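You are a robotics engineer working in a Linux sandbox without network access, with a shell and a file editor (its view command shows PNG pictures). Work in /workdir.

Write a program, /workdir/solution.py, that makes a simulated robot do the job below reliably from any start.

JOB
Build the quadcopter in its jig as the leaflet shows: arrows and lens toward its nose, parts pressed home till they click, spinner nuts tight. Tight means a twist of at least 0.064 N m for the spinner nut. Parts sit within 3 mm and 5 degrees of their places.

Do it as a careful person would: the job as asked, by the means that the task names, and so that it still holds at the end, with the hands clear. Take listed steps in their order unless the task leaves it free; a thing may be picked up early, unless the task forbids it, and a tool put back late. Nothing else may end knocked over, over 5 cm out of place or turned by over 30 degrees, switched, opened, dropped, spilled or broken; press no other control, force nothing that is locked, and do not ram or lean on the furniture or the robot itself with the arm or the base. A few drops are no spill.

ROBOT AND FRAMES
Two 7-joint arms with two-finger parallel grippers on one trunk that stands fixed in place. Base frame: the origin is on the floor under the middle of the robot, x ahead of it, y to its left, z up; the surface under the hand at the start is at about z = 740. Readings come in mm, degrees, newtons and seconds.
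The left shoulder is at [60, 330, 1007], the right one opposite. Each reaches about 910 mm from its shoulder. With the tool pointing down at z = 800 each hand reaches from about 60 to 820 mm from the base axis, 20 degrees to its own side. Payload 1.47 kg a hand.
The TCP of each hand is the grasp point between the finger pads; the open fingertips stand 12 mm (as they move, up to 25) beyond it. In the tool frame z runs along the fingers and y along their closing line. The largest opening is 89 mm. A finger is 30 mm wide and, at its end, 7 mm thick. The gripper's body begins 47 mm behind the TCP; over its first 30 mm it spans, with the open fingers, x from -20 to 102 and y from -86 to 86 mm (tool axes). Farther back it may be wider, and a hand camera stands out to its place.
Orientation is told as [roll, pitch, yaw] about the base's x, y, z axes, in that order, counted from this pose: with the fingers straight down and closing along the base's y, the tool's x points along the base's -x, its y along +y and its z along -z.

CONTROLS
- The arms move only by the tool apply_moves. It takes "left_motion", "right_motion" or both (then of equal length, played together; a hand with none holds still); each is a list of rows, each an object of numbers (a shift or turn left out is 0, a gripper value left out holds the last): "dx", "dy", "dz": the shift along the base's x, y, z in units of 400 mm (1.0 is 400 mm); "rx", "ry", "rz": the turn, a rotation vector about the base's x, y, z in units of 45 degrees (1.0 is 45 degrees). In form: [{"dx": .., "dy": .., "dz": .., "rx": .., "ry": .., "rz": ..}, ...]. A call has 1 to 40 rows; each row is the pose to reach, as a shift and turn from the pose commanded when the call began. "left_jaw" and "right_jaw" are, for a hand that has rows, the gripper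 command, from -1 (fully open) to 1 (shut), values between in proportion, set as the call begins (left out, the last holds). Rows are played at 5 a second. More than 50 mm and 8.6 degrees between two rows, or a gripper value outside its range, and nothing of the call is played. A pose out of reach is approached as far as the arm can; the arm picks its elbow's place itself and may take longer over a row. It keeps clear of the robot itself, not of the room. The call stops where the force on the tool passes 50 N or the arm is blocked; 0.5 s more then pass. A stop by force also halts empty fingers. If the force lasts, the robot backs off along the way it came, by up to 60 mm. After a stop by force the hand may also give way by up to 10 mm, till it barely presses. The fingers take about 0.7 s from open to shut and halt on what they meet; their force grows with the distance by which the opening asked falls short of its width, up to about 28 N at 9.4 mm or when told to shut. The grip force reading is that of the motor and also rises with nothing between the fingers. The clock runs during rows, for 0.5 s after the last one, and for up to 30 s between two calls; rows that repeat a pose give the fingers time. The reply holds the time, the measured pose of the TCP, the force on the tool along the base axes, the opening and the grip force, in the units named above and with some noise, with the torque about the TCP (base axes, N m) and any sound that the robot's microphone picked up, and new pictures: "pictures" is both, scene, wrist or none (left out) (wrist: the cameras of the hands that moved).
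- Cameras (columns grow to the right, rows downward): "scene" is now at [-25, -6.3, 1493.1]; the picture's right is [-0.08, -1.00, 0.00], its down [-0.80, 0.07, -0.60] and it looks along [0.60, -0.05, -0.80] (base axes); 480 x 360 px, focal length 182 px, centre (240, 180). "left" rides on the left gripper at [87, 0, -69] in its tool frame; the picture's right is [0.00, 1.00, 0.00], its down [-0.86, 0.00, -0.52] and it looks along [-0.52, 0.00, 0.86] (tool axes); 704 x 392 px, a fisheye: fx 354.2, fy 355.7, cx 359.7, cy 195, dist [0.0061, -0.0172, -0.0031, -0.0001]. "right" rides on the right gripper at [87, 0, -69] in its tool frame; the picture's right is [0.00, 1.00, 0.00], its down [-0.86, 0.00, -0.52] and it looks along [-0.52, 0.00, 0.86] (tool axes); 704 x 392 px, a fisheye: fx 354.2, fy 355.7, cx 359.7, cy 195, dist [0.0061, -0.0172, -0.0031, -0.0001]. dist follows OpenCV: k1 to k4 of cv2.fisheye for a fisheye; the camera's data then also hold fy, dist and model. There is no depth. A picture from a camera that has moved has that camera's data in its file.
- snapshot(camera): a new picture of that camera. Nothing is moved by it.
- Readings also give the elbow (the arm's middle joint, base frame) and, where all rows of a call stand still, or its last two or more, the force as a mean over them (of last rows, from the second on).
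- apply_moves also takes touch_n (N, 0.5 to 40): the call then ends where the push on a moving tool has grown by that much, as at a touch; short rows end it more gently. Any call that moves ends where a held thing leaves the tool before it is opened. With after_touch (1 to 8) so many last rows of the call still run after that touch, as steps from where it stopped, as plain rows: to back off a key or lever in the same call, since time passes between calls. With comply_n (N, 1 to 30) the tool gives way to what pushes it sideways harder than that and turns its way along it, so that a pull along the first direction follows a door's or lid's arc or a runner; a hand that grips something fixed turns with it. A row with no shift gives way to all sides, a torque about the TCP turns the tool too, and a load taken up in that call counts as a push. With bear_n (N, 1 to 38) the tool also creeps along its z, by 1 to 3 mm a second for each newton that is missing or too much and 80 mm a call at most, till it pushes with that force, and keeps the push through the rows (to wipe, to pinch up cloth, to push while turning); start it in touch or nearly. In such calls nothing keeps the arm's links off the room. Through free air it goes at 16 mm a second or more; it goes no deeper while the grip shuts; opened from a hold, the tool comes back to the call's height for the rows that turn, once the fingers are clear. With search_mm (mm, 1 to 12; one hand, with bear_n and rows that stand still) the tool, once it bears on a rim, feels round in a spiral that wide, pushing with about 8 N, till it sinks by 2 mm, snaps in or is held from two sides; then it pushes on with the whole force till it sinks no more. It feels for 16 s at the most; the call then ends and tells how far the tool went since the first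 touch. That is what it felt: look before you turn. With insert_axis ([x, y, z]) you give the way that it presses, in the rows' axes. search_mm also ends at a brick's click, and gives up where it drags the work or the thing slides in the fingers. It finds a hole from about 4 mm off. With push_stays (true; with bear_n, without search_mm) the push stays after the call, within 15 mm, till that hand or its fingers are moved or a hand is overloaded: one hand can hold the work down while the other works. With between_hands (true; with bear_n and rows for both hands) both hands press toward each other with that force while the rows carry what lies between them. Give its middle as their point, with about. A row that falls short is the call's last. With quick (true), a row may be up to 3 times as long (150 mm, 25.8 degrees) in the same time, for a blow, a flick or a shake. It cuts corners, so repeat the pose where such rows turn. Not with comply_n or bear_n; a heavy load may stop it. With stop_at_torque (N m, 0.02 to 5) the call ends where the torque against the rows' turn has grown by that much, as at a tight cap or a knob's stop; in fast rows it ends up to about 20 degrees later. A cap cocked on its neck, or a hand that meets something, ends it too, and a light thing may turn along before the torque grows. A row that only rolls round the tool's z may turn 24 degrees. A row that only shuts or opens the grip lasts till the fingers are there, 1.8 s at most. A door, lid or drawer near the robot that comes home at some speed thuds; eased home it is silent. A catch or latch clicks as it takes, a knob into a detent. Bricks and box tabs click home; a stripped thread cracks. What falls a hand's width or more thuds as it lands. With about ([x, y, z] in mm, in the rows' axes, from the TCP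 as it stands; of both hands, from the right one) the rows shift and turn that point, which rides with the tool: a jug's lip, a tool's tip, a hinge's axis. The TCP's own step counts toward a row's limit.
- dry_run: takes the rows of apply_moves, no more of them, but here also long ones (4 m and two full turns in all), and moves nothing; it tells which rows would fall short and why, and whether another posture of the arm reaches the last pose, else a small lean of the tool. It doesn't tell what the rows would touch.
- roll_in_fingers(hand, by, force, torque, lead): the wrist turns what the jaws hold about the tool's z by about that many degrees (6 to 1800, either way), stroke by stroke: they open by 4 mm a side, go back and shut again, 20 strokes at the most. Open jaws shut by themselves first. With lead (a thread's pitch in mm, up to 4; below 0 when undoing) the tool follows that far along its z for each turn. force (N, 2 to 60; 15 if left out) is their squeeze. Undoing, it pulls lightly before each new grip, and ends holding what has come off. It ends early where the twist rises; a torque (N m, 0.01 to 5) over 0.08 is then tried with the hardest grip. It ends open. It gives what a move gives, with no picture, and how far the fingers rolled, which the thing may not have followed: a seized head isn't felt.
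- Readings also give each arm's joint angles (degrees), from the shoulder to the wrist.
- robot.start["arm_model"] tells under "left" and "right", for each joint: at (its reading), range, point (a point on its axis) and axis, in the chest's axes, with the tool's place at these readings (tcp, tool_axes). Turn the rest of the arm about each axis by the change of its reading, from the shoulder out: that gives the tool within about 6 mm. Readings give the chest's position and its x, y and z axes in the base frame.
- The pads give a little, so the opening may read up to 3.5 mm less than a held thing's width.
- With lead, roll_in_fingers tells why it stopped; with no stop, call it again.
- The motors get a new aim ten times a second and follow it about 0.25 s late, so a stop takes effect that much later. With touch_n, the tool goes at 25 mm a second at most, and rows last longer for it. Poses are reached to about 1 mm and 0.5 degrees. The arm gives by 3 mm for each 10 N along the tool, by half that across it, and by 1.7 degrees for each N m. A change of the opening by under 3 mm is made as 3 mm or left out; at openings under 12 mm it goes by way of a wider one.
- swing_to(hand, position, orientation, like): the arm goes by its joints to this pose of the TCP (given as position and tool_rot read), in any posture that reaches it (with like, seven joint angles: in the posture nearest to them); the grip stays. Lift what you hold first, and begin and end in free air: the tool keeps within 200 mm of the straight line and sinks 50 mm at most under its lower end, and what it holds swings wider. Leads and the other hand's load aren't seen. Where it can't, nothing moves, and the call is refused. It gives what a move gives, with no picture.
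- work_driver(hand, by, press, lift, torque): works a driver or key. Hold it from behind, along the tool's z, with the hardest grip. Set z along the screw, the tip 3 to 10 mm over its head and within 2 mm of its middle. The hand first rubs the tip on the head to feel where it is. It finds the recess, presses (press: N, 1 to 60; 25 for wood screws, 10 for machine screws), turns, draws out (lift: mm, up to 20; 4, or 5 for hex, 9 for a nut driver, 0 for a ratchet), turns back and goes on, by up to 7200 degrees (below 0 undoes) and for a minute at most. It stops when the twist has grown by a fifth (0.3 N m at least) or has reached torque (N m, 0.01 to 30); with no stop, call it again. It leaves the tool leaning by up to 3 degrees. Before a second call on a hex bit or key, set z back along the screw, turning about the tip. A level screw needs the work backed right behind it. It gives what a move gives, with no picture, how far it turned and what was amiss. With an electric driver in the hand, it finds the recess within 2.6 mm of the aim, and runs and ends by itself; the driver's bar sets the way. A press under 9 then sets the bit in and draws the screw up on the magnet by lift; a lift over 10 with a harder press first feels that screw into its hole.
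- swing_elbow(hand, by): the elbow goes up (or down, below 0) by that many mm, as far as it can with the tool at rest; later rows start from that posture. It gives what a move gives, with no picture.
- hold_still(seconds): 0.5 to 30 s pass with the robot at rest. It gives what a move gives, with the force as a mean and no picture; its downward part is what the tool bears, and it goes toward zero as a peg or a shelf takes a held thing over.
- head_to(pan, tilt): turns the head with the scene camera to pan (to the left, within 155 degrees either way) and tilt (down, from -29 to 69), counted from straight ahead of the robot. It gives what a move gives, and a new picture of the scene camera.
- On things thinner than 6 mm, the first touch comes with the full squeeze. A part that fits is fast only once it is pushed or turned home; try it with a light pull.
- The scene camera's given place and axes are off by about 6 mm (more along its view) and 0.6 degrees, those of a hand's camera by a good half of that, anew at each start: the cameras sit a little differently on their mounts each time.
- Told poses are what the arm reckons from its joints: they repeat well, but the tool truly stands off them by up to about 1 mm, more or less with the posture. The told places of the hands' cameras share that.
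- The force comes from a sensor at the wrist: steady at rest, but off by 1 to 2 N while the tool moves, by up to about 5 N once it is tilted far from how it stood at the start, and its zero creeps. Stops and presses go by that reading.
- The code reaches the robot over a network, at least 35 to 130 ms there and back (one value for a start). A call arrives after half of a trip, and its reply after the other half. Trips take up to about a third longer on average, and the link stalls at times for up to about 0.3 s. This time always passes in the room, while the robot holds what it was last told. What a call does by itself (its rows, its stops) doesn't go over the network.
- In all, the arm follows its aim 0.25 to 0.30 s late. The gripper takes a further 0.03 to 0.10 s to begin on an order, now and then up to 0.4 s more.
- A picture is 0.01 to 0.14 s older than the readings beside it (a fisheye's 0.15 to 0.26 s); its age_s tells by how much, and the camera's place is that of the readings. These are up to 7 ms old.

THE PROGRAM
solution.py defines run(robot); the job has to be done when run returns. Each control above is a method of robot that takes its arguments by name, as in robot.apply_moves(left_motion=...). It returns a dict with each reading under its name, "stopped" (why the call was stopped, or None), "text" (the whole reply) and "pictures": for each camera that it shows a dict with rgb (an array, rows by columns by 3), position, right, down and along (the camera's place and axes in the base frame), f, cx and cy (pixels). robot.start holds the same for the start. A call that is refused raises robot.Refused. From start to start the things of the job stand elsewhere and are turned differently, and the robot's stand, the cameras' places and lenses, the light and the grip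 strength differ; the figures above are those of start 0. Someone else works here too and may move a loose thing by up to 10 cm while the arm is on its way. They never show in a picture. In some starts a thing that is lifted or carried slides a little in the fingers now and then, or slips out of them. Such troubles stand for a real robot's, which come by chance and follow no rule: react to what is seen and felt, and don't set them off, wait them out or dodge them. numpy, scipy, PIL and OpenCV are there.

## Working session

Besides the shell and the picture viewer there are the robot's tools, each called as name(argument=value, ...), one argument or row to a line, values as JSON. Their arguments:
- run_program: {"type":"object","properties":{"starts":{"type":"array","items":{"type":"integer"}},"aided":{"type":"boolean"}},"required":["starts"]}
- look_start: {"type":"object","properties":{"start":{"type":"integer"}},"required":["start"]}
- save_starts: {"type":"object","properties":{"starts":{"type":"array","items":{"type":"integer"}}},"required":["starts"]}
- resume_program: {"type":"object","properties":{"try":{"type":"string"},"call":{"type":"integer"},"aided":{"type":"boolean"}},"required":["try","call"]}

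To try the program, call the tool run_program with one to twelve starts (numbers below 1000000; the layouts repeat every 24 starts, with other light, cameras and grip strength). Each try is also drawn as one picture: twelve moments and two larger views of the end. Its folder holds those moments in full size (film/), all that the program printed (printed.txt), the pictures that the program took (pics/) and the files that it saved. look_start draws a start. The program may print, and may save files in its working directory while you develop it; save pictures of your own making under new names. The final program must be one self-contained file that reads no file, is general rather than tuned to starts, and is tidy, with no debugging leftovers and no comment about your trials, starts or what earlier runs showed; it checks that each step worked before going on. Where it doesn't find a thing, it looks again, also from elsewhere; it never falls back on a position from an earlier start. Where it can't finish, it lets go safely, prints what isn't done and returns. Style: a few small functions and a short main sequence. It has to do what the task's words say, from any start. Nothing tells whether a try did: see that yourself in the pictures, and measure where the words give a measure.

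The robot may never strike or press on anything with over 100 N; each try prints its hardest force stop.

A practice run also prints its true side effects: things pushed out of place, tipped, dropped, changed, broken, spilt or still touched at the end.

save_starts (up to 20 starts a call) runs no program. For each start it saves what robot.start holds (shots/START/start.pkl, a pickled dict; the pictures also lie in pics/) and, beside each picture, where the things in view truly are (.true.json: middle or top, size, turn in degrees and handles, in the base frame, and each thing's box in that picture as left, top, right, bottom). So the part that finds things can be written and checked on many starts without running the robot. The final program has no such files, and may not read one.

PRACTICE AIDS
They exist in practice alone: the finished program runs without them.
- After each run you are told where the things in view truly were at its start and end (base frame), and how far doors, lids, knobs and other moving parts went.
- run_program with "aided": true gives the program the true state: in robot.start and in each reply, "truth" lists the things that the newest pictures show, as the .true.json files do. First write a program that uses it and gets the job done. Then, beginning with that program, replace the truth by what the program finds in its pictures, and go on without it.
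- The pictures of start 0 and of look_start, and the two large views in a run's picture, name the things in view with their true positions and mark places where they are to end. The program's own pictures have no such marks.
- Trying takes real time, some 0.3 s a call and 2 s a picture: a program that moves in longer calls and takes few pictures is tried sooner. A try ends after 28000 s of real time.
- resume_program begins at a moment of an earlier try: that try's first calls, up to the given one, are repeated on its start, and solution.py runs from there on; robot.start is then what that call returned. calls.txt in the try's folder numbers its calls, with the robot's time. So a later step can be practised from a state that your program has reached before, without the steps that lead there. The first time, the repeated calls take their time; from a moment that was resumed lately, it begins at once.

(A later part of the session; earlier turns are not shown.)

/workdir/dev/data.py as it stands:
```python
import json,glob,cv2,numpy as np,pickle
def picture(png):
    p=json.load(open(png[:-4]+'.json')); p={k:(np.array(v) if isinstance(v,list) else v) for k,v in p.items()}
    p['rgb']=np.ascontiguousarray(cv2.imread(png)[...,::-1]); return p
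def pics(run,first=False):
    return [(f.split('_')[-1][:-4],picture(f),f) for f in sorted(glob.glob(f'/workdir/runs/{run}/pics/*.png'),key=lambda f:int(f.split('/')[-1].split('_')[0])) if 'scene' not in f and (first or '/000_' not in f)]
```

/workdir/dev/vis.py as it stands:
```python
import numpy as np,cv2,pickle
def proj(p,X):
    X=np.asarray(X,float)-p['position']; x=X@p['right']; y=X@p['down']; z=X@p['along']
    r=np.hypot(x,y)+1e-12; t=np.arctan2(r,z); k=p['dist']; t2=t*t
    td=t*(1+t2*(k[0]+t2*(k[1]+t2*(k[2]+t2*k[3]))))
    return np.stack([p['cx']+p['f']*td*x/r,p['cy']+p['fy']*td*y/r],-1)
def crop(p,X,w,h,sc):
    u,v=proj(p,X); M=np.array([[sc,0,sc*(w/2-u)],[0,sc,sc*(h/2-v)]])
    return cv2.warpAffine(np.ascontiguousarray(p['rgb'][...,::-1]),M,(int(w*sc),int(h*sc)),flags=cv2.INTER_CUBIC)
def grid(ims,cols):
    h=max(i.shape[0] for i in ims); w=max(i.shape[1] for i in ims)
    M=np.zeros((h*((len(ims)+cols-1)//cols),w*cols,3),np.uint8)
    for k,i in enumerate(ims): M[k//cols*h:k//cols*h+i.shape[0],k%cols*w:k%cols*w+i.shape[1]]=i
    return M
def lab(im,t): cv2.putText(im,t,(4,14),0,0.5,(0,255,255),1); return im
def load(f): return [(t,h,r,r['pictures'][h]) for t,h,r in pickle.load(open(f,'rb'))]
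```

```bash
cd /workdir; ls; ls src dev runs; wc -l src/*.py; cat src/10_geometry.py src/20_shapes.py
```

```text
dev
pics
runs
shots
solution.py
src
start0
v
dev:
ba.py
build.sh
cal1.pkl
data.py
env.py
last.sh
lib0.py
lib1.py
m1.py
m2.py
m3.py
m4.py
meas.py
mont.py
summ.py
vis.py
x1.py
x2.py
x3.py
x4.py
x_survey.py
xlib.py

runs:
002_start1
004_start1
005_start1
006_start1
007_start1
008_start1
009_start0
009_start1
009_start2
009_start3
010_start1
011_start1
012_start1
013_start1
014_start1
015_start1
016_start0
016_start1
016_start10
016_start11
016_start2
016_start3
016_start4
016_start5
016_start6
016_start7
016_start8
016_start9

src:
10_geometry.py
20_shapes.py
25_parts.py
30_arm.py
40_vision.py
   80 src/10_geometry.py
  114 src/20_shapes.py
   70 src/25_parts.py
  155 src/30_arm.py
  227 src/40_vision.py
  646 total
"""Builds the quadcopter in its jig, step by step as its leaflet shows.

Parts are found by fitting their shapes to the pictures of the hand cameras. Each one is picked up,
set down and taken again until it is upright and within reach, then fitted, pressed home and checked.
Lengths are in mm and angles in degrees. A pose is a 4 x 4 matrix.
"""
from collections import namedtuple
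from functools import cached_property
from itertools import chain, product

import cv2
import numpy as np
from scipy import ndimage
from scipy.spatial import ConvexHull
from scipy.spatial.transform import Rotation

TABLE = 740.0
UP = np.array([0.0, 0.0, 1.0])


# ---------------------------------------------------------------- poses

def dot(u, v):
    return (u * v).sum(-1, keepdims=True)


def unit(v):
    return v / (np.sqrt(dot(v, v)) + 1e-12)


def shift(x=0.0, y=0.0, z=0.0):
    pose = np.eye(4)
    pose[:3, 3] = x, y, z
    return pose


def turn(x=0.0, y=0.0, z=0.0):
    """The pose that turns by this rotation vector."""
    pose = np.eye(4)
    pose[:3, :3] = Rotation.from_rotvec([x, y, z], degrees=True).as_matrix()
    return pose


def inverse(pose):
    return np.linalg.inv(pose)


def carry(pose, points):
    return np.asarray(points) @ pose[:3, :3].T + pose[:3, 3]


def turn_between(a, b):
    """The rotation vector, in base axes, that takes pose a to pose b."""
    return Rotation.from_matrix(b[:3, :3] @ a[:3, :3].T).as_rotvec(degrees=True)


def angle(u, v):
    return np.degrees(np.arccos(np.clip(unit(u) @ unit(v), -1, 1)))


def distance(a, b):
    return np.linalg.norm(a[:3, 3] - b[:3, 3])


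def heading(v):
    return np.degrees(np.arctan2(v[1], v[0]))


DOWN = turn(y=180)


def pose_of(position, orientation):
    pose = shift(*position)
    pose[:3, :3] = Rotation.from_euler("xyz", orientation, degrees=True).as_matrix()
    return pose @ DOWN


def orientation_of(pose):
    return Rotation.from_matrix((pose @ DOWN)[:3, :3]).as_euler("xyz", degrees=True)



# ---------------------------------------------------------------- shapes

def box(x, y, z):
    """The corners of a box. Each argument is a span, or a size that is centred on zero."""
    return np.array(list(product(*[(-s / 2, s / 2) if np.isscalar(s) else s for s in (x, y, z)])), float)


def lathe(*profile, x=0.0, y=0.0, sides=24):
    """The corners of a round body, from pairs of radius and height."""
    around = np.arange(sides) * 2 * np.pi / sides
    return np.array([(x + r * np.cos(a), y + r * np.sin(a), z) for r, z in profile for a in around])


def rod(radius, z0, z1, **where):
    return lathe((radius, z0), (radius, z1), **where)


def film(z):
    """The span of a mark that is painted on a face at this height."""
    return z - 0.2, z + 0.2


def along(a, b, pitch):
    n = max(1, round(np.linalg.norm(b - a) / pitch))
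    return a + (b - a) * ((np.arange(n) + 0.5) / n)[:, None]


class Solid:
    """A convex body of one colour. One without a colour only hides things and stands in the way."""

    def __init__(self, colour, corners):
        self.colour, self.hull = colour, ConvexHull(corners)
        self.corners = corners[self.hull.vertices]
        self.planes = np.unique(self.hull.equations.round(6), axis=0)
        self.middle = (corners.min(0) + corners.max(0)) / 2
        self.radius = np.linalg.norm(corners - self.middle, axis=1).max()
        self.painted = self.hull.volume < 0.21 * self.hull.area

    def edges(self, pitch):
        """Points along the edges, each with its tangent, the normals of its two faces and the way inward."""
        hull = self.hull
        for i, (corners, others) in enumerate(zip(hull.simplices, hull.neighbors)):
            for k, j in enumerate(others):
                n, m = hull.equations[i, :3], hull.equations[j, :3]
                if j > i and n @ m < 0.9999:
                    a, b = hull.points[np.delete(corners, k)]
                    if np.linalg.norm(b - a) > 0.5:
                        yield from ((p, unit(b - a), n, m, unit(self.middle - p)) for p in along(a, b, pitch))

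    def skin(self, pitch):
        """Points spread evenly over the surface, each with its normal."""
        a, b, c = self.hull.points[self.hull.simplices].transpose(1, 0, 2)
        area = np.cumsum(np.linalg.norm(np.cross(b - a, c - a), axis=1) / 2)
        k = np.arange(max(8, int(area[-1] / pitch ** 2))) + 0.5
        face = np.searchsorted(area, k / len(k) * area[-1])
        u, v = np.sqrt(k * 0.7549 % 1)[:, None], (k * 0.5698 % 1)[:, None]
        return np.stack([a[face] * (1 - u) + b[face] * u * (1 - v) + c[face] * u * v, self.hull.equations[face, :3]], 1)

    def hides(self, eye, points):
        """Which of the points lie behind or within this body, seen from the eye."""
        ray, to = points - eye, self.middle - eye
        hidden = (ray @ to) ** 2 > (to @ to - self.radius ** 2) * (ray * ray).sum(1)
        if hidden.any():
            rate = ray[hidden] @ self.planes[:, :3].T + 1e-9
            cut = -(self.planes[:, :3] @ eye + self.planes[:, 3] + 0.1) / rate
            hidden[hidden] = np.where(rate < 0, cut, 0).max(1) < np.where(rate > 0, np.minimum(cut, 1), 1).min(1)
        return hidden

    def depth(self, points):
        """How far within this body the points lie; below zero outside it."""
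        return -(points @ self.planes[:, :3].T + self.planes[:, 3]).max(1)


class Shape:
    """A set of convex bodies, sampled to be compared with pictures and with the gripper."""

    def __init__(self, *bodies, pitch=1.5):
        self.solids = [Solid(*body) for body in bodies]
        self.corners = np.vstack([solid.corners for solid in self.solids])
        self.middle = (self.corners.min(0) + self.corners.max(0)) / 2
        self.radius = np.linalg.norm(self.corners - self.middle, axis=1).max()
        self.edges, self.edge_colours, self.painted = self.bare([np.array(list(s.edges(pitch))) for s in self.solids])
        self.skin, self.skin_colours, _ = self.bare([solid.skin(1.5 * pitch) for solid in self.solids])
        self.surface = np.vstack([self.edges[:, 0], self.skin[:, 0]])

    def bare(self, samples):
        """Those samples of the bodies that no other body covers, with their colours and whether they are paint."""
        owner = np.repeat(np.arange(len(samples)), [len(rows) for rows in samples])
        rows = np.concatenate(samples)
        bare = np.all([(owner == k) | (solid.depth(rows[:, 0]) < 0.01) for k, solid in enumerate(self.solids)], 0)
        colours = np.array([COLOURS.index(solid.colour) if solid.colour else -1 for solid in self.solids])
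        return rows[bare], colours[owner[bare]], np.array([solid.painted for solid in self.solids])[owner[bare]]

    def hides(self, eye, points):
        return np.any([solid.hides(eye, points) for solid in self.solids], 0)

    def outline(self, eye):
        """The edges that show from the eye: points, tangents, ways inward, colours, and whether the colour ends."""
        points, tangents, n, m, inward = self.edges.transpose(1, 0, 2)
        sight = unit(eye - points)
        a, b, sharp = dot(sight, n)[:, 0], dot(sight, m)[:, 0], dot(n, m) < 0.6
        shows = ((a * b < 0) | (sharp[:, 0] & (a > 0.15) & (b > 0.15))) & (self.edge_colours >= 0)
        shows[shows] = ~self.hides(eye, points[shows])
        tangents = np.where(sharp, tangents, unit(np.cross(n + m, sight)))
        return [rows[shows] for rows in (points, tangents, inward, self.edge_colours, (a * b < 0) | self.painted)]

    def faces(self, eye):
        """The points of the skin that show from the eye, and their colours."""
        points, normals = self.skin.transpose(1, 0, 2)
        shows = (dot(unit(eye - points), normals)[:, 0] > 0.3) & (self.skin_colours >= 0)
        shows[shows] = ~self.hides(eye, points[shows])
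        return points[shows], self.skin_colours[shows]
```

```bash
cd /workdir; cat src/25_parts.py src/30_arm.py
```

```text
# ---------------------------------------------------------------- the kit

# Hue, its tolerance and the least saturation, in a picture that is balanced on the table's colour.
HUES = {"red": (3, 9, 0.22), "orange": (22, 8, 0.25), "yellow": (47, 12, 0.14), "green": (130, 20, 0.12),
        "teal": (187, 14, 0.1), "blue": (221, 14, 0.14), "purple": (258, 16, 0.1), "pink": (318, 24, 0.1),
        "wood": (30, 22, 0.05)}
COLOURS = [*HUES, "black", "grey", "white", "silver", "ribbed"]
QUARTERS = list(product((1, -1), (1, -1)))


def arrow(x, z, size=1.0):
    head = np.array([(x + size * a, size * b, c) for a, b in ((13, 0), (4.5, 7), (4.5, -7)) for c in film(z)])
    return ("white", head), ("white", box((x - 3.5 * size, x + 4.5 * size), 5.6 * size, film(z)))


def board(colour):
    holes = [("black", rod(2, *film(z), x=15.25 * i, y=15.25 * j, sides=10)) for i, j in QUARTERS for z in (0, 8)]
    return Shape((colour, box(40, 40, (0, 8))), *arrow(0, 8), *holes)


def propeller(colour):
    oval = lathe(*[(np.sin(a), np.cos(a)) for a in np.linspace(0.2, np.pi - 0.2, 9)], sides=8)[:, ::-1] * (20, 6.5, 0.9)
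    blades = [(colour, carry(turn(z=side) @ shift(24.5, 0, 4) @ turn(x=PITCHES[colour]), oval)) for side in (0, 180)]
    return Shape((colour, rod(6.5, 0, 8)), *[(None, rod(2.8, *film(z), sides=10)) for z in (0, 8)], *blades)


def frame_bodies():
    yield "grey", box(127, 50, (23, 28))
    for x, size, colour in ((50, (24, 24), "orange"), (-50, (27, 23), "grey")):
        yield colour, box((x - size[0] / 2, x + size[0] / 2), size[1], (27.5, 33))
        yield None, box((x - size[0] / 2 + 2, x + size[0] / 2 - 2), size[1] - 4, film(33))
    for i, j in QUARTERS:
        yield "grey", carry(turn(z=heading((66 * i, 74 * j))), box((20, 90), 13, (23, 27.8)))
        yield "orange" if i > 0 else "grey", rod(15.7, 23, 34, x=66 * i, y=74 * j)
        yield None, rod(12.3, *film(34), x=66 * i, y=74 * j)
        yield "red", rod(3.5, 27.5, 53.5, x=32 * i, y=20 * j, sides=12)
        yield None, rod(2, 53, 61, x=32 * i, y=20 * j, sides=6)
        yield None, rod(1.6, 27.5, 50.5, x=15.25 * i, y=15.25 * j, sides=6)


PITCHES = {"pink": 15, "green": -15}
FRAME = Shape(*frame_bodies(), pitch=2.5)
JIG = Shape((None, box(176, 192, (0, 10))), pitch=3)
RACK = Shape(("wood", box(260, 80, (0, 6))), (None, rod(8.5, 5, 17, x=-109, y=-20, sides=12)),
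             *[(None, rod(r, 5, z, x=x, sides=8)) for x in (112.5, 62.5, 12.5, -37.5) for r, z in ((4.5, 16), (2, 26))],
             pitch=2.5)
SHAPES = {
    "motor": Shape(("black", rod(12, 0, 6.5)), ("blue", rod(12, 7.5, 20)), (None, rod(11.8, 6, 8)),
                   ("silver", rod(2.5, 19.5, 36, sides=12))),
    "speed controller": board("red"),
    "flight controller": board("teal"),
    "receiver": Shape(("purple", box(22, 18, (0, 18)))),
    "camera": Shape(("white", box(19, 19, (0, 21))), ("black", carry(shift(z=12) @ turn(y=90), rod(6, 9, 17.5)))),
    "deck": Shape(("orange", box(134, 50, (0, 5))), *arrow(56, 5, 0.75),
                  *[("black", rod(2.6, *film(z), x=12 + 32 * i, y=20 * j, sides=10)) for i, j in QUARTERS for z in (0, 5)],
                  (None, box((-13, 50), 33, (4.5, 9.3))), (None, rod(13.7, 4.5, 9.4, x=-30, sides=12)),
                  (None, rod(7, 4.5, 11, x=-55.5, sides=12)), pitch=2.5),
    "antenna": Shape(("yellow", rod(4.8, 0, 17)), ("black", rod(2, 16.5, 40, sides=12)),
                     ("red", lathe((4, 39.5), (8, 43.5), (8, 56), (6, 58)))),
    "puck": Shape(("grey", rod(11, 0, 16)), ("wood", rod(7.2, *film(16)))),
    "battery": Shape(("yellow", box(58, 28, (0, 22))), *[("black", box(x, 27.6, film(22))) for x in ((-28.8, -24), (24, 28.8))],
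                     pitch=2),
    "pink propeller": propeller("pink"),
    "green propeller": propeller("green"),
    "nut": Shape(("ribbed", rod(7.8, 0, 11.5)), ("black", rod(2.5, *film(0), sides=10)),
                 ("silver", lathe(*[(7 * np.cos(a), 11.3 + 7.7 * np.sin(a)) for a in np.linspace(0, 1.35, 5)], sides=16)),
                 pitch=1.2),
}


# ---------------------------------------------------------------- arms

SHOULDERS = {"left": np.array([60.0, 330.0, 1007.0]), "right": np.array([60.0, -330.0, 1007.0])}
UPPER_ARM, FOREARM, WRIST = (52.5, 293.0), (77.5, 342.5), (76.0, 246.8)
FULL_OPENING = 89.0
CRUISE = TABLE + 185
OUTWARD = turn(z=180) @ DOWN


class Setback(Exception):
    """A step did not work; the message says how."""


def joint_angles(side, poses):
    """The joint angles for tool poses, with the elbow straight up, and how much reach is left over."""
    x, z, target = poses[..., :3, 0], poses[..., :3, 2], poses[..., :3, 3] - SHOULDERS[side]
    upper, lower = np.hypot(*UPPER_ARM), np.hypot(*FOREARM)
    forearm = unit(target)
    for _ in range(12):
        across = unit(forearm - dot(forearm, z) * z)
        wrist = target - WRIST[1] * z - WRIST[0] * across
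        span = np.sqrt(dot(wrist, wrist))
        pan, slope = np.arctan2(wrist[..., 1:2], wrist[..., :1]), np.arccos(wrist[..., 2:] / span)
        bends = [np.arccos(np.clip((a * a + span * span - b * b) / (2 * a * span), -1, 1))
                 for a, b in ((upper, lower), (lower, upper))]
        first, second = slope - bends[0] - np.arctan2(*UPPER_ARM), slope + bends[1] + np.arctan2(*FOREARM)
        forearm = np.concatenate([np.sin(second) * np.cos(pan), np.sin(second) * np.sin(pan), np.cos(second)], -1)
    level = np.concatenate([-np.sin(pan), np.cos(pan), 0 * pan], -1)
    hinge, hand = unit(np.cross(forearm, z)), -1 if side == "left" else 1
    twist = np.arctan2(dot(np.cross(level, hinge), forearm), dot(level, hinge))
    roll = np.arctan2(dot(np.cross(across, x), z), dot(across, x))
    angles = [hand * pan, first, 0 * pan, second - first, hand * twist, np.arccos(dot(forearm, z)), hand * roll]
    return np.degrees(np.concatenate(angles, -1)), upper + lower - span[..., 0]


def reaches(side, poses):
    angles, spare = joint_angles(side, poses)
    return (spare > 6) & (spare < 400) & (angles[..., 5] > 22) & (abs(angles[..., 6]) < 155)


def polar(side, pose):
    """A tool pose as bearing and distance from the shoulder, height, lean (two values) and roll."""
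    offset = pose[:3, 3] - SHOULDERS[side]
    local = turn(z=-heading(offset)) @ pose
    lean = unit(np.cross(-UP, local[:3, 2])) * angle(-UP, local[:3, 2])
    roll = heading((turn(*-lean) @ local)[:3, 0])
    return np.array([heading(offset), np.hypot(*offset[:2]), offset[2], lean[0], lean[1], roll])


def from_polar(side, bearing, radius, height, lean_x, lean_y, roll):
    place = shift(*SHOULDERS[side]) @ turn(z=bearing) @ shift(radius, 0, height)
    return place @ turn(lean_x, lean_y) @ turn(z=roll) @ OUTWARD


def steps(a, b, pace):
    """Poses on the straight way from a to b, a row apart."""
    twist, way = turn_between(a, b), b[:3, 3] - a[:3, 3]
    n = int(max(np.linalg.norm(way) / pace, np.linalg.norm(twist) / 8)) + 1
    start = shift(*-a[:3, 3]) @ a
    return [shift(*a[:3, 3] + way * k / n) @ turn(*twist * k / n) @ start for k in range(1, n + 1)]


def raised(pose, by):
    return shift(z=by) @ pose


def fingertips(opening):
    """How far the fingertips stand beyond the TCP at this opening."""
    return np.sqrt(55 ** 2 - ((opening - 18) / 2) ** 2) - 29.7


def camera_pose(picture):
    pose = shift(*picture["position"])
    pose[:3, :3] = Rotation.from_matrix(np.column_stack([picture[axis] for axis in ("right", "down", "along")])).as_matrix()
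    return pose


def gripper_boxes(opening):
    """Spans in tool axes of the boxes that hold the fingers, their links, the gripper's body and the camera."""
    tip, pad = fingertips(opening), opening / 2
    finger = [(15.5, pad, pad + 7, tip - 17, tip), (15.5, pad, pad + 12.5, tip - 62, tip - 17),
              (17, min(pad + 5, 15), max(pad + 31, 52), -50, tip - 42)]
    pair = [((-x, x), sorted((side * y0, side * y1)), (z0, z1)) for x, y0, y1, z0, z1 in finger for side in (1, -1)]
    return pair + [((-38, 38), (-58, 58), (-230, -47)), ((0, 104), (-42, 42), (-125, -55))]


class Hand:
    """One arm with its gripper and camera."""

    def __init__(self, robot, side):
        self.robot, self.side = robot, side
        self.aim, self.mount, self.cast = np.eye(4), np.eye(4), None
        self.note(robot.start)
        self.lens = inverse(self.pose) @ camera_pose(robot.start["pictures"][side])

    def note(self, reply):
        read = lambda name: np.array(reply[f"{self.side}_{name}"])
        self.pose = pose_of(read("position"), read("tool_rot"))
        self.opening, self.force, self.moment = float(read("grip_width")), read("ft_force"), read("moment")
        self.angles = read("joint angles")
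        self.reply, self.stopped, self.text = reply, reply["stopped"], reply["text"]
        if self.stopped or distance(self.pose, self.aim) > 3 or np.linalg.norm(turn_between(self.pose, self.aim)) > 2:
            self.aim = self.pose

    def play(self, poses, opening=None, **options):
        """One call of apply_moves through these poses."""
        rows = [np.r_[(pose[:3, 3] - self.aim[:3, 3]) / 400, turn_between(self.aim, pose) / 45] for pose in poses]
        options[self.side + "_motion"] = [dict(zip(("dx", "dy", "dz", "rx", "ry", "rz"), row.tolist())) for row in rows]
        if opening is not None:
            options[self.side + "_jaw"] = float(np.clip(1 - 2 * opening / FULL_OPENING, -1, 1))
        reply = self.robot.apply_moves(**options)
        self.aim = poses[-1]
        self.note(reply)

    def move(self, *goals, pace=45, rest=0, **options):
        """Moves through free air, by straight ways between the goals."""
        poses = [pose for a, b in zip((self.aim, *goals), goals) for pose in steps(a, b, pace)] + [goals[-1]] * rest
        for first in range(0, len(poses), 40):
            self.play(poses[first:first + 40], **options)
            if self.stopped:
                raise Setback(f"the {self.side} arm was stopped: {self.stopped}")

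    def travel(self, goal, height=CRUISE, **options):
        """Goes up, round the shoulder and down to the goal."""
        ends = [raised(pose, max(0, height - pose[2, 3])) for pose in (self.aim, goal)]
        a, b = (polar(self.side, pose) for pose in ends)
        n = int(max(distance(*ends) / 40, abs(b - a)[3:].max() / 6.5, np.linalg.norm(turn_between(*ends)) / 6.5)) + 2
        self.move(*[from_polar(self.side, *values) for values in np.linspace(a, b, n)], goal, **options)

    def settle(self, goal):
        """Comes to rest at the goal, as exactly as the readings allow."""
        self.move(goal, pace=15, rest=2)
        for _ in range(3):
            miss = goal[:3, 3] - self.pose[:3, 3]
            if np.linalg.norm(miss) < 0.3:
                break
            self.move(shift(*miss) @ self.aim, rest=1)

    def grip(self, opening):
        self.play([self.aim] * 3, opening=opening)

    def feel(self, goal, force=3, pace=2):
        """Moves toward the goal until the tool touches something, and tells whether it did."""
        self.play(steps(self.aim, goal, max(pace, distance(self.aim, goal) / 39)), touch_n=force)
        return bool(self.stopped)

    def unwind(self, goal):
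        """Goes to the goal by the joints, into the posture with the elbow straight up."""
        like = joint_angles(self.side, goal)[0]
        reply = self.robot.swing_to(hand=self.side, position=goal[:3, 3].tolist(),
                                    orientation=orientation_of(goal).tolist(), like=like.tolist())
        self.aim = goal
        self.note(reply)
```

```bash
cd /workdir; cat src/40_vision.py; cat dev/env.py
```

```text
# ---------------------------------------------------------------- pictures

EDGE_MAPS = len(COLOURS)
BEARINGS = 12


def ramp(value, low, high):
    return np.clip((value - low) / (high - low), 0, 1)


def blur(image, sigma):
    return cv2.GaussianBlur(image, (0, 0), sigma)


def tint_of(rgb):
    """Colour without brightness, as two values whose angle is the hue."""
    return rgb @ np.float32([[1, 0], [-0.5, 0.866], [-0.5, -0.866]]) / (rgb.sum(-1, keepdims=True) + 6)


def slopes(image):
    return [cv2.Sobel(image, cv2.CV_32F, *order, scale=1 / 8) for order in ((1, 0), (0, 1))]


def table_colour(rgb, cast):
    """For each pixel, the colour that the bare table has around it."""
    small = cv2.resize(rgb, None, fx=0.25, fy=0.25, interpolation=cv2.INTER_AREA)
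    tint, steep = tint_of(small / cast), np.hypot(*slopes(np.log(small.sum(2) + 20)))
    plain = np.exp(-dot(tint, tint) / 0.05 ** 2 - (steep[..., None] / 0.06) ** 2) * (small.sum(2, keepdims=True) > 120)
    layers = np.dstack([small * plain, plain]).astype(np.float32)
    layers = blur(layers, 4) + 0.1 * blur(layers, 14) + 1e-3 * np.float32([*cast * np.median(small), 1])
    return cv2.resize(layers[..., :3] / layers[..., 3:], rgb.shape[1::-1])


def colour_maps(rgb):
    """How well each pixel matches each of the colours; the picture is given as a multiple of the table's."""
    tint, level = tint_of(blur(rgb, 0.7) * 120), rgb.mean(2)
    saturation, hue = cv2.cartToPolar(tint[..., 0], tint[..., 1], angleInDegrees=True)
    for middle, tolerance, least in HUES.values():
        match = ramp(abs((hue - middle + 180) % 360 - 180), 1.6 * tolerance, 0.6 * tolerance)
        yield match * ramp(saturation, 0.5 * least, 1.2 * least) * ramp(level, 0.08, 0.2)
    cool = -(tint @ np.float32([0.8, 0.6]))
    neutral = ramp(saturation, 0.24, 0.16)
    yield ramp(level, 0.55, 0.35) * ramp(saturation * level, 0.11, 0.06)
    yield neutral * ramp(cool, 0.01, 0.06)
    yield neutral * ramp(cool + 0.12 * np.maximum(level - 1, 0), 0, 0.05) * ramp(level, 0.4, 0.55)
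    yield from [neutral * ramp(cool + 0.08 * abs(level - 0.9), 0, 0.04) * ramp(level, 0.3, 0.5)] * 2


def edge_maps(features):
    """How strong an edge each pixel has, for each bearing of its normal."""
    gx, gy = slopes(features)
    xx, xy, yy = (blur(dot(a, b)[..., 0], 0.8) for a, b in ((gx, gx), (gx, gy), (gy, gy)))
    for a in np.arange(BEARINGS) * 2 * np.pi / BEARINGS:
        energy = np.maximum((xx - yy) * float(np.cos(a)) + 2 * xy * float(np.sin(a)) - 0.5 * (xx + yy), 0) * 2
        yield np.sqrt(energy) / (np.sqrt(xx + yy) + 0.035)


class View:
    """A picture of a hand camera, with the means to compare it with shapes."""

    def __init__(self, hand, picture):
        self.hand, self.picture, self.opening = hand, picture, hand.opening
        self.told = camera_pose(picture)
        self.tool = self.told @ inverse(hand.lens)
        self.size = np.array(picture["rgb"].shape[1::-1])

    @property
    def camera(self):
        return self.told @ self.hand.mount

    def pixels(self, pose, points):
        """Where the points of a thing at this pose lie in the picture."""
        lens = self.picture
        x, y, z = np.moveaxis(carry(inverse(self.camera) @ pose, points), -1, 0)
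        off = np.hypot(x, y) + 1e-9
        a = np.minimum(np.arctan2(off, z), 1.4)
        scale = a * np.polyval([*lens["dist"][::-1], 1], a * a) / off
        return np.stack([lens["cx"] + lens["f"] * scale * x, lens["cy"] + lens["fy"] * scale * y], -1)

    def eye(self, pose):
        return (inverse(pose) @ self.camera)[:3, 3]

    @cached_property
    def features(self):
        rgb = blur(self.picture["rgb"].astype(np.float32), 0.7)
        return np.dstack([np.log(rgb.mean(2) + 15), 2.5 * tint_of(blur(rgb, 0.7) + 8)])

    @cached_property
    def maps(self):
        rgb = blur(self.picture["rgb"].astype(np.float32), 0.6)
        layers = chain(colour_maps(rgb / table_colour(rgb, self.hand.cast)), edge_maps(self.features))
        return np.array([(255 * layer).astype(np.uint8) for layer in layers])

    @cached_property
    def clear(self):
        """The pixels that show the room rather than the fingers or the rim of the lens."""
        mask = np.zeros(self.size[::-1], np.uint8)
        cv2.circle(mask, (int(self.picture["cx"]), int(self.picture["cy"])), 345, 1, -1)
        for corners in [box(*spans) for spans in gripper_boxes(self.opening)[:-2]]:
            cv2.fillConvexPoly(mask, cv2.convexHull(self.pixels(self.tool, corners).astype(np.int32)), 0)
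        return cv2.erode(mask, np.ones((5, 5), np.uint8), borderValue=0) > 0

    def sample(self, layers, pixels, index=()):
        u, v = np.moveaxis(np.clip(pixels + 0.5, 0, self.size - 1).astype(int), -1, 0)
        return layers[(*index, v, u)]

    def shows(self, pose, points, screens=()):
        """Which of the points are in the picture, and behind neither the fingers nor one of the screens."""
        shown = self.sample(self.clear, self.pixels(pose, points))
        for shape, place in screens:
            shown[shown] = ~shape.hides(self.eye(place), carry(inverse(place) @ pose, points[shown]))
        return shown

    def outline(self, shape, pose, screens=()):
        """The edges to expect: points, pixels, outward normals, colours, and whether the colour ends there."""
        rows = shape.outline(self.eye(pose))
        shown = self.shows(pose, rows[0], screens)
        points, tangents, inward, colours, ends = (column[shown] for column in rows)
        pixels = self.pixels(pose, points)
        normals = unit(self.pixels(pose, points + 0.1 * tangents) - pixels)[:, ::-1] * (1, -1)
        normals *= np.where(dot(normals, self.pixels(pose, points + 0.1 * inward) - pixels) > 0, -1, 1)
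        return points, pixels, normals, colours, ends

    def template(self, shape, pose, screens=()):
        """What to expect of a shape here: pixels, the map to read at each and its weight; and the share that shows."""
        _, pixels, normals, colours, ends = self.outline(shape, pose, screens)
        points, paint = shape.faces(self.eye(pose))
        shown = self.shows(pose, points, screens)
        if shown.sum() < 5 or ends.sum() < 5:
            return np.zeros((0, 2)), np.zeros(0, int), np.zeros(0), 0
        skin, paint = self.pixels(pose, points[shown]), paint[shown]
        share = np.bincount(paint)[paint] ** -0.5
        rows = [(pixels, edge_map(normals), (1 + ends) / (1 + ends).sum() / 2), (skin, paint, share / share.sum() / 2),
                (pixels[ends] + 3.5 * normals[ends], colours[ends], np.full(ends.sum(), -0.3 / ends.sum()))]
        ribs = skin[paint == COLOURS.index("ribbed")]
        if len(ribs):
            axis = np.diff(self.pixels(pose, [(0, 0, 0), (0, 0, 1)]), axis=0).repeat(len(ribs), 0)
            rows += [(ribs, edge_map(normal), np.full(len(ribs), weight / len(skin)))
                     for normal, weight in ((axis[:, ::-1] * (1, -1), 0.4), (axis, -0.4))]
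        return *(np.concatenate(column) for column in zip(*rows)), shown.mean()

    def edges(self, shape, pose, reach, screens=()):
        """For points of the outline, the likeliest edge within reach: points, pixels found, normals and weights."""
        points, pixels, normals, colours, ends = self.outline(shape, pose, screens)
        if len(points) < 8:
            return points, pixels, normals, np.zeros(len(points))
        offsets = np.arange(-2 * reach - 2, 2 * reach + 2.1, 0.5)
        line = pixels[:, None] + normals[:, None] * offsets[:, None]
        strip = sum(cv2.remap(self.features, np.float32(line + normals[:, None, ::-1] * (side, -side)), None,
                              cv2.INTER_CUBIC, borderMode=cv2.BORDER_REPLICATE) for side in (-1.3, 0, 1.3)) / 3
        step = np.linalg.norm(strip[:, 2:] - strip[:, :-2], axis=2)
        before, here, after, line, offsets = step[:, :-2], step[:, 1:-1], step[:, 2:], line[:, 2:-2], offsets[2:-2]
        inner, outer = (self.sample(self.maps, line + side * normals[:, None], [colours[:, None]]) / 255 for side in (-2.2, 2.2))
        merit = (here >= before) * (here > after) * here / (here + 0.05) * (0.25 + 0.75 * inner)
        merit *= np.where(ends[:, None], 1 - 0.6 * outer, 0.2 + 0.5 * outer) * self.sample(self.clear, line)
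        best = np.arange(len(points)), (merit * np.exp(-(offsets / reach) ** 2 / 2)).argmax(1)
        finer = 0.25 * np.clip((before - after) / (before - 2 * here + after - 1e-6), -1, 1)[best]
        spacing = min(1, 150 / np.linalg.norm(self.eye(pose) - shape.middle))
        return points, line[best] + normals * finer[:, None], normals, merit[best] * spacing


def edge_map(normals):
    return EDGE_MAPS + np.round(np.arctan2(normals[:, 1], normals[:, 0]) * BEARINGS / np.pi).astype(int) % BEARINGS


# ---------------------------------------------------------------- fitting shapes to pictures

def likeness(views, shape, pose, offsets=np.zeros((1, 3)), screens=()):
    """How well the views agree with the shape at this pose, for each offset of it: about 0 to 1."""
    total, weight = np.zeros(len(offsets)), 0.15
    for view in views:
        pixels, layers, weights, share = view.template(shape, pose, screens)
        moved = view.pixels(np.eye(4), carry(pose, shape.middle) + np.vstack([np.zeros(3), offsets]))
        total += share * (view.sample(view.maps, pixels + (moved[1:] - moved[0])[:, None], [layers]) @ weights) / 255
        weight += share
    return total / weight * (1 + 0.15 / len(views))


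def scan(views, shape, poses, reach, screens=()):
    """For each pose, the best place for the shape within reach of it on the table: (likeness, pose), best first."""
    line = np.linspace(-reach, reach, 2 * int(min(8, np.ceil(reach / 1.2))) + 1)
    offsets = np.array(list(product(line, line, [0])))
    scores = [likeness(views, shape, pose, offsets, screens) for pose in poses]
    return sorted([(s.max(), shift(*offsets[s.argmax()]) @ pose) for s, pose in zip(scores, poses)], key=lambda f: -f[0])


def adjust(links, spread, reaches=(5, 3, 2, 1.2, 1), starts=None):
    """Finds the values that best lay outlines on edges, and keeps each within about its spread of zero.

    A link is a view, a shape, a function from the values to the shape's pose, and the screens in front of it.
    """
    spread = np.array(spread, float)
    values = np.zeros(len(spread))
    for reach in reaches:
        poses = starts or [place(values) for _, _, place, _ in links]
        found = [view.edges(shape, pose, reach, screens) for (view, shape, _, screens), pose in zip(links, poses)]
        starts, weights = None, np.concatenate([rows[3] for rows in found])

        def misses(trial):
            return np.concatenate([dot(view.pixels(place(trial), points) - pixels, normals)[:, 0]
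                                   for (view, _, place, _), (points, pixels, normals, _) in zip(links, found)])

        miss = misses(values)
        slope = np.column_stack([(misses(values + 1e-3 * step) - miss) / 1e-3 for step in np.diag(spread)])
        change = np.zeros(len(spread))
        for width in (4 * reach, reach, 0.6 * reach, 0.6 * reach):
            trust = weights / (1 + ((miss + slope @ change) / width) ** 2) / max(1, reach) ** 2
            change = -np.linalg.solve(slope.T * trust @ slope + np.eye(len(spread)), slope.T * trust @ miss + values / spread)
        values = values + change * spread
    return values


def nudge(pose, pivot, values):
    """The pose shifted by the first three values, and turned about a point of its own by the last three."""
    about = carry(pose, pivot)
    return shift(*about + values[:3]) @ turn(*values[3:6]) @ shift(*-about) @ pose


ON_TABLE = (6, 6, 1e-3, 1e-3, 1e-3, 12)
ANYHOW = (6, 6, 3, 6, 6, 12)


def refine(views, shape, pose, spread=ON_TABLE, screens=(), **options):
    place = lambda values: nudge(pose, shape.middle, values)
    return place(adjust([(view, shape, place, screens) for view in views], spread, **options))
import sys,glob,time,pickle,json,os; sys.path.insert(0,'/workdir/dev')
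os.environ['OPENBLAS_NUM_THREADS']='1'
for f in sorted(glob.glob('/workdir/src/*.py')): exec(compile(open(f).read(),f,'exec'))
from vis import grid,lab,load
from data import pics,picture
np.set_printoptions(precision=2,suppress=True,linewidth=200)
class FakeHand:
    def __init__(s,side,mount=None,opening=89): s.side=side; s.mount=np.eye(4) if mount is None else shift(*mount[:3])@turn(*mount[3:]); s.opening=opening; s.lens=shift(86.7,0,-68.8)@turn(y=-31.14)@turn(z=90); s.cast=None
def castof(P):
    A=np.array([p['rgb'][20:240:4,100:600:4] for p in P]).reshape(-1,3).astype('f')+1; return np.median(A/A.mean(1,keepdims=True),0)
def draw(v,items,centre=None,w=120,h=120,sc=2,text=''):
    u,vv=v.pixels(np.eye(4),np.array(centre,float)) if centre is not None else (352,196)
    if centre is None: w,h=704,392
    M=np.array([[sc,0,sc*(w/2-u)],[0,sc,sc*(h/2-vv)]])
    im=cv2.warpAffine(np.ascontiguousarray(v.picture['rgb'][...,::-1]),M,(int(w*sc),int(h*sc)),flags=cv2.INTER_CUBIC)
    im=np.clip(im.astype('f')*max(1,210/max(30,np.percentile(im,99))),0,255).astype('u1')
    for sh,pose in items:
        for q in v.outline(sh,pose)[1]@M[:,:2].T+M[:,2]: cv2.circle(im,(int(q[0]*16),int(q[1]*16)),10,(255,255,0),-1,cv2.LINE_AA,4)
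    return lab(im,text)
```

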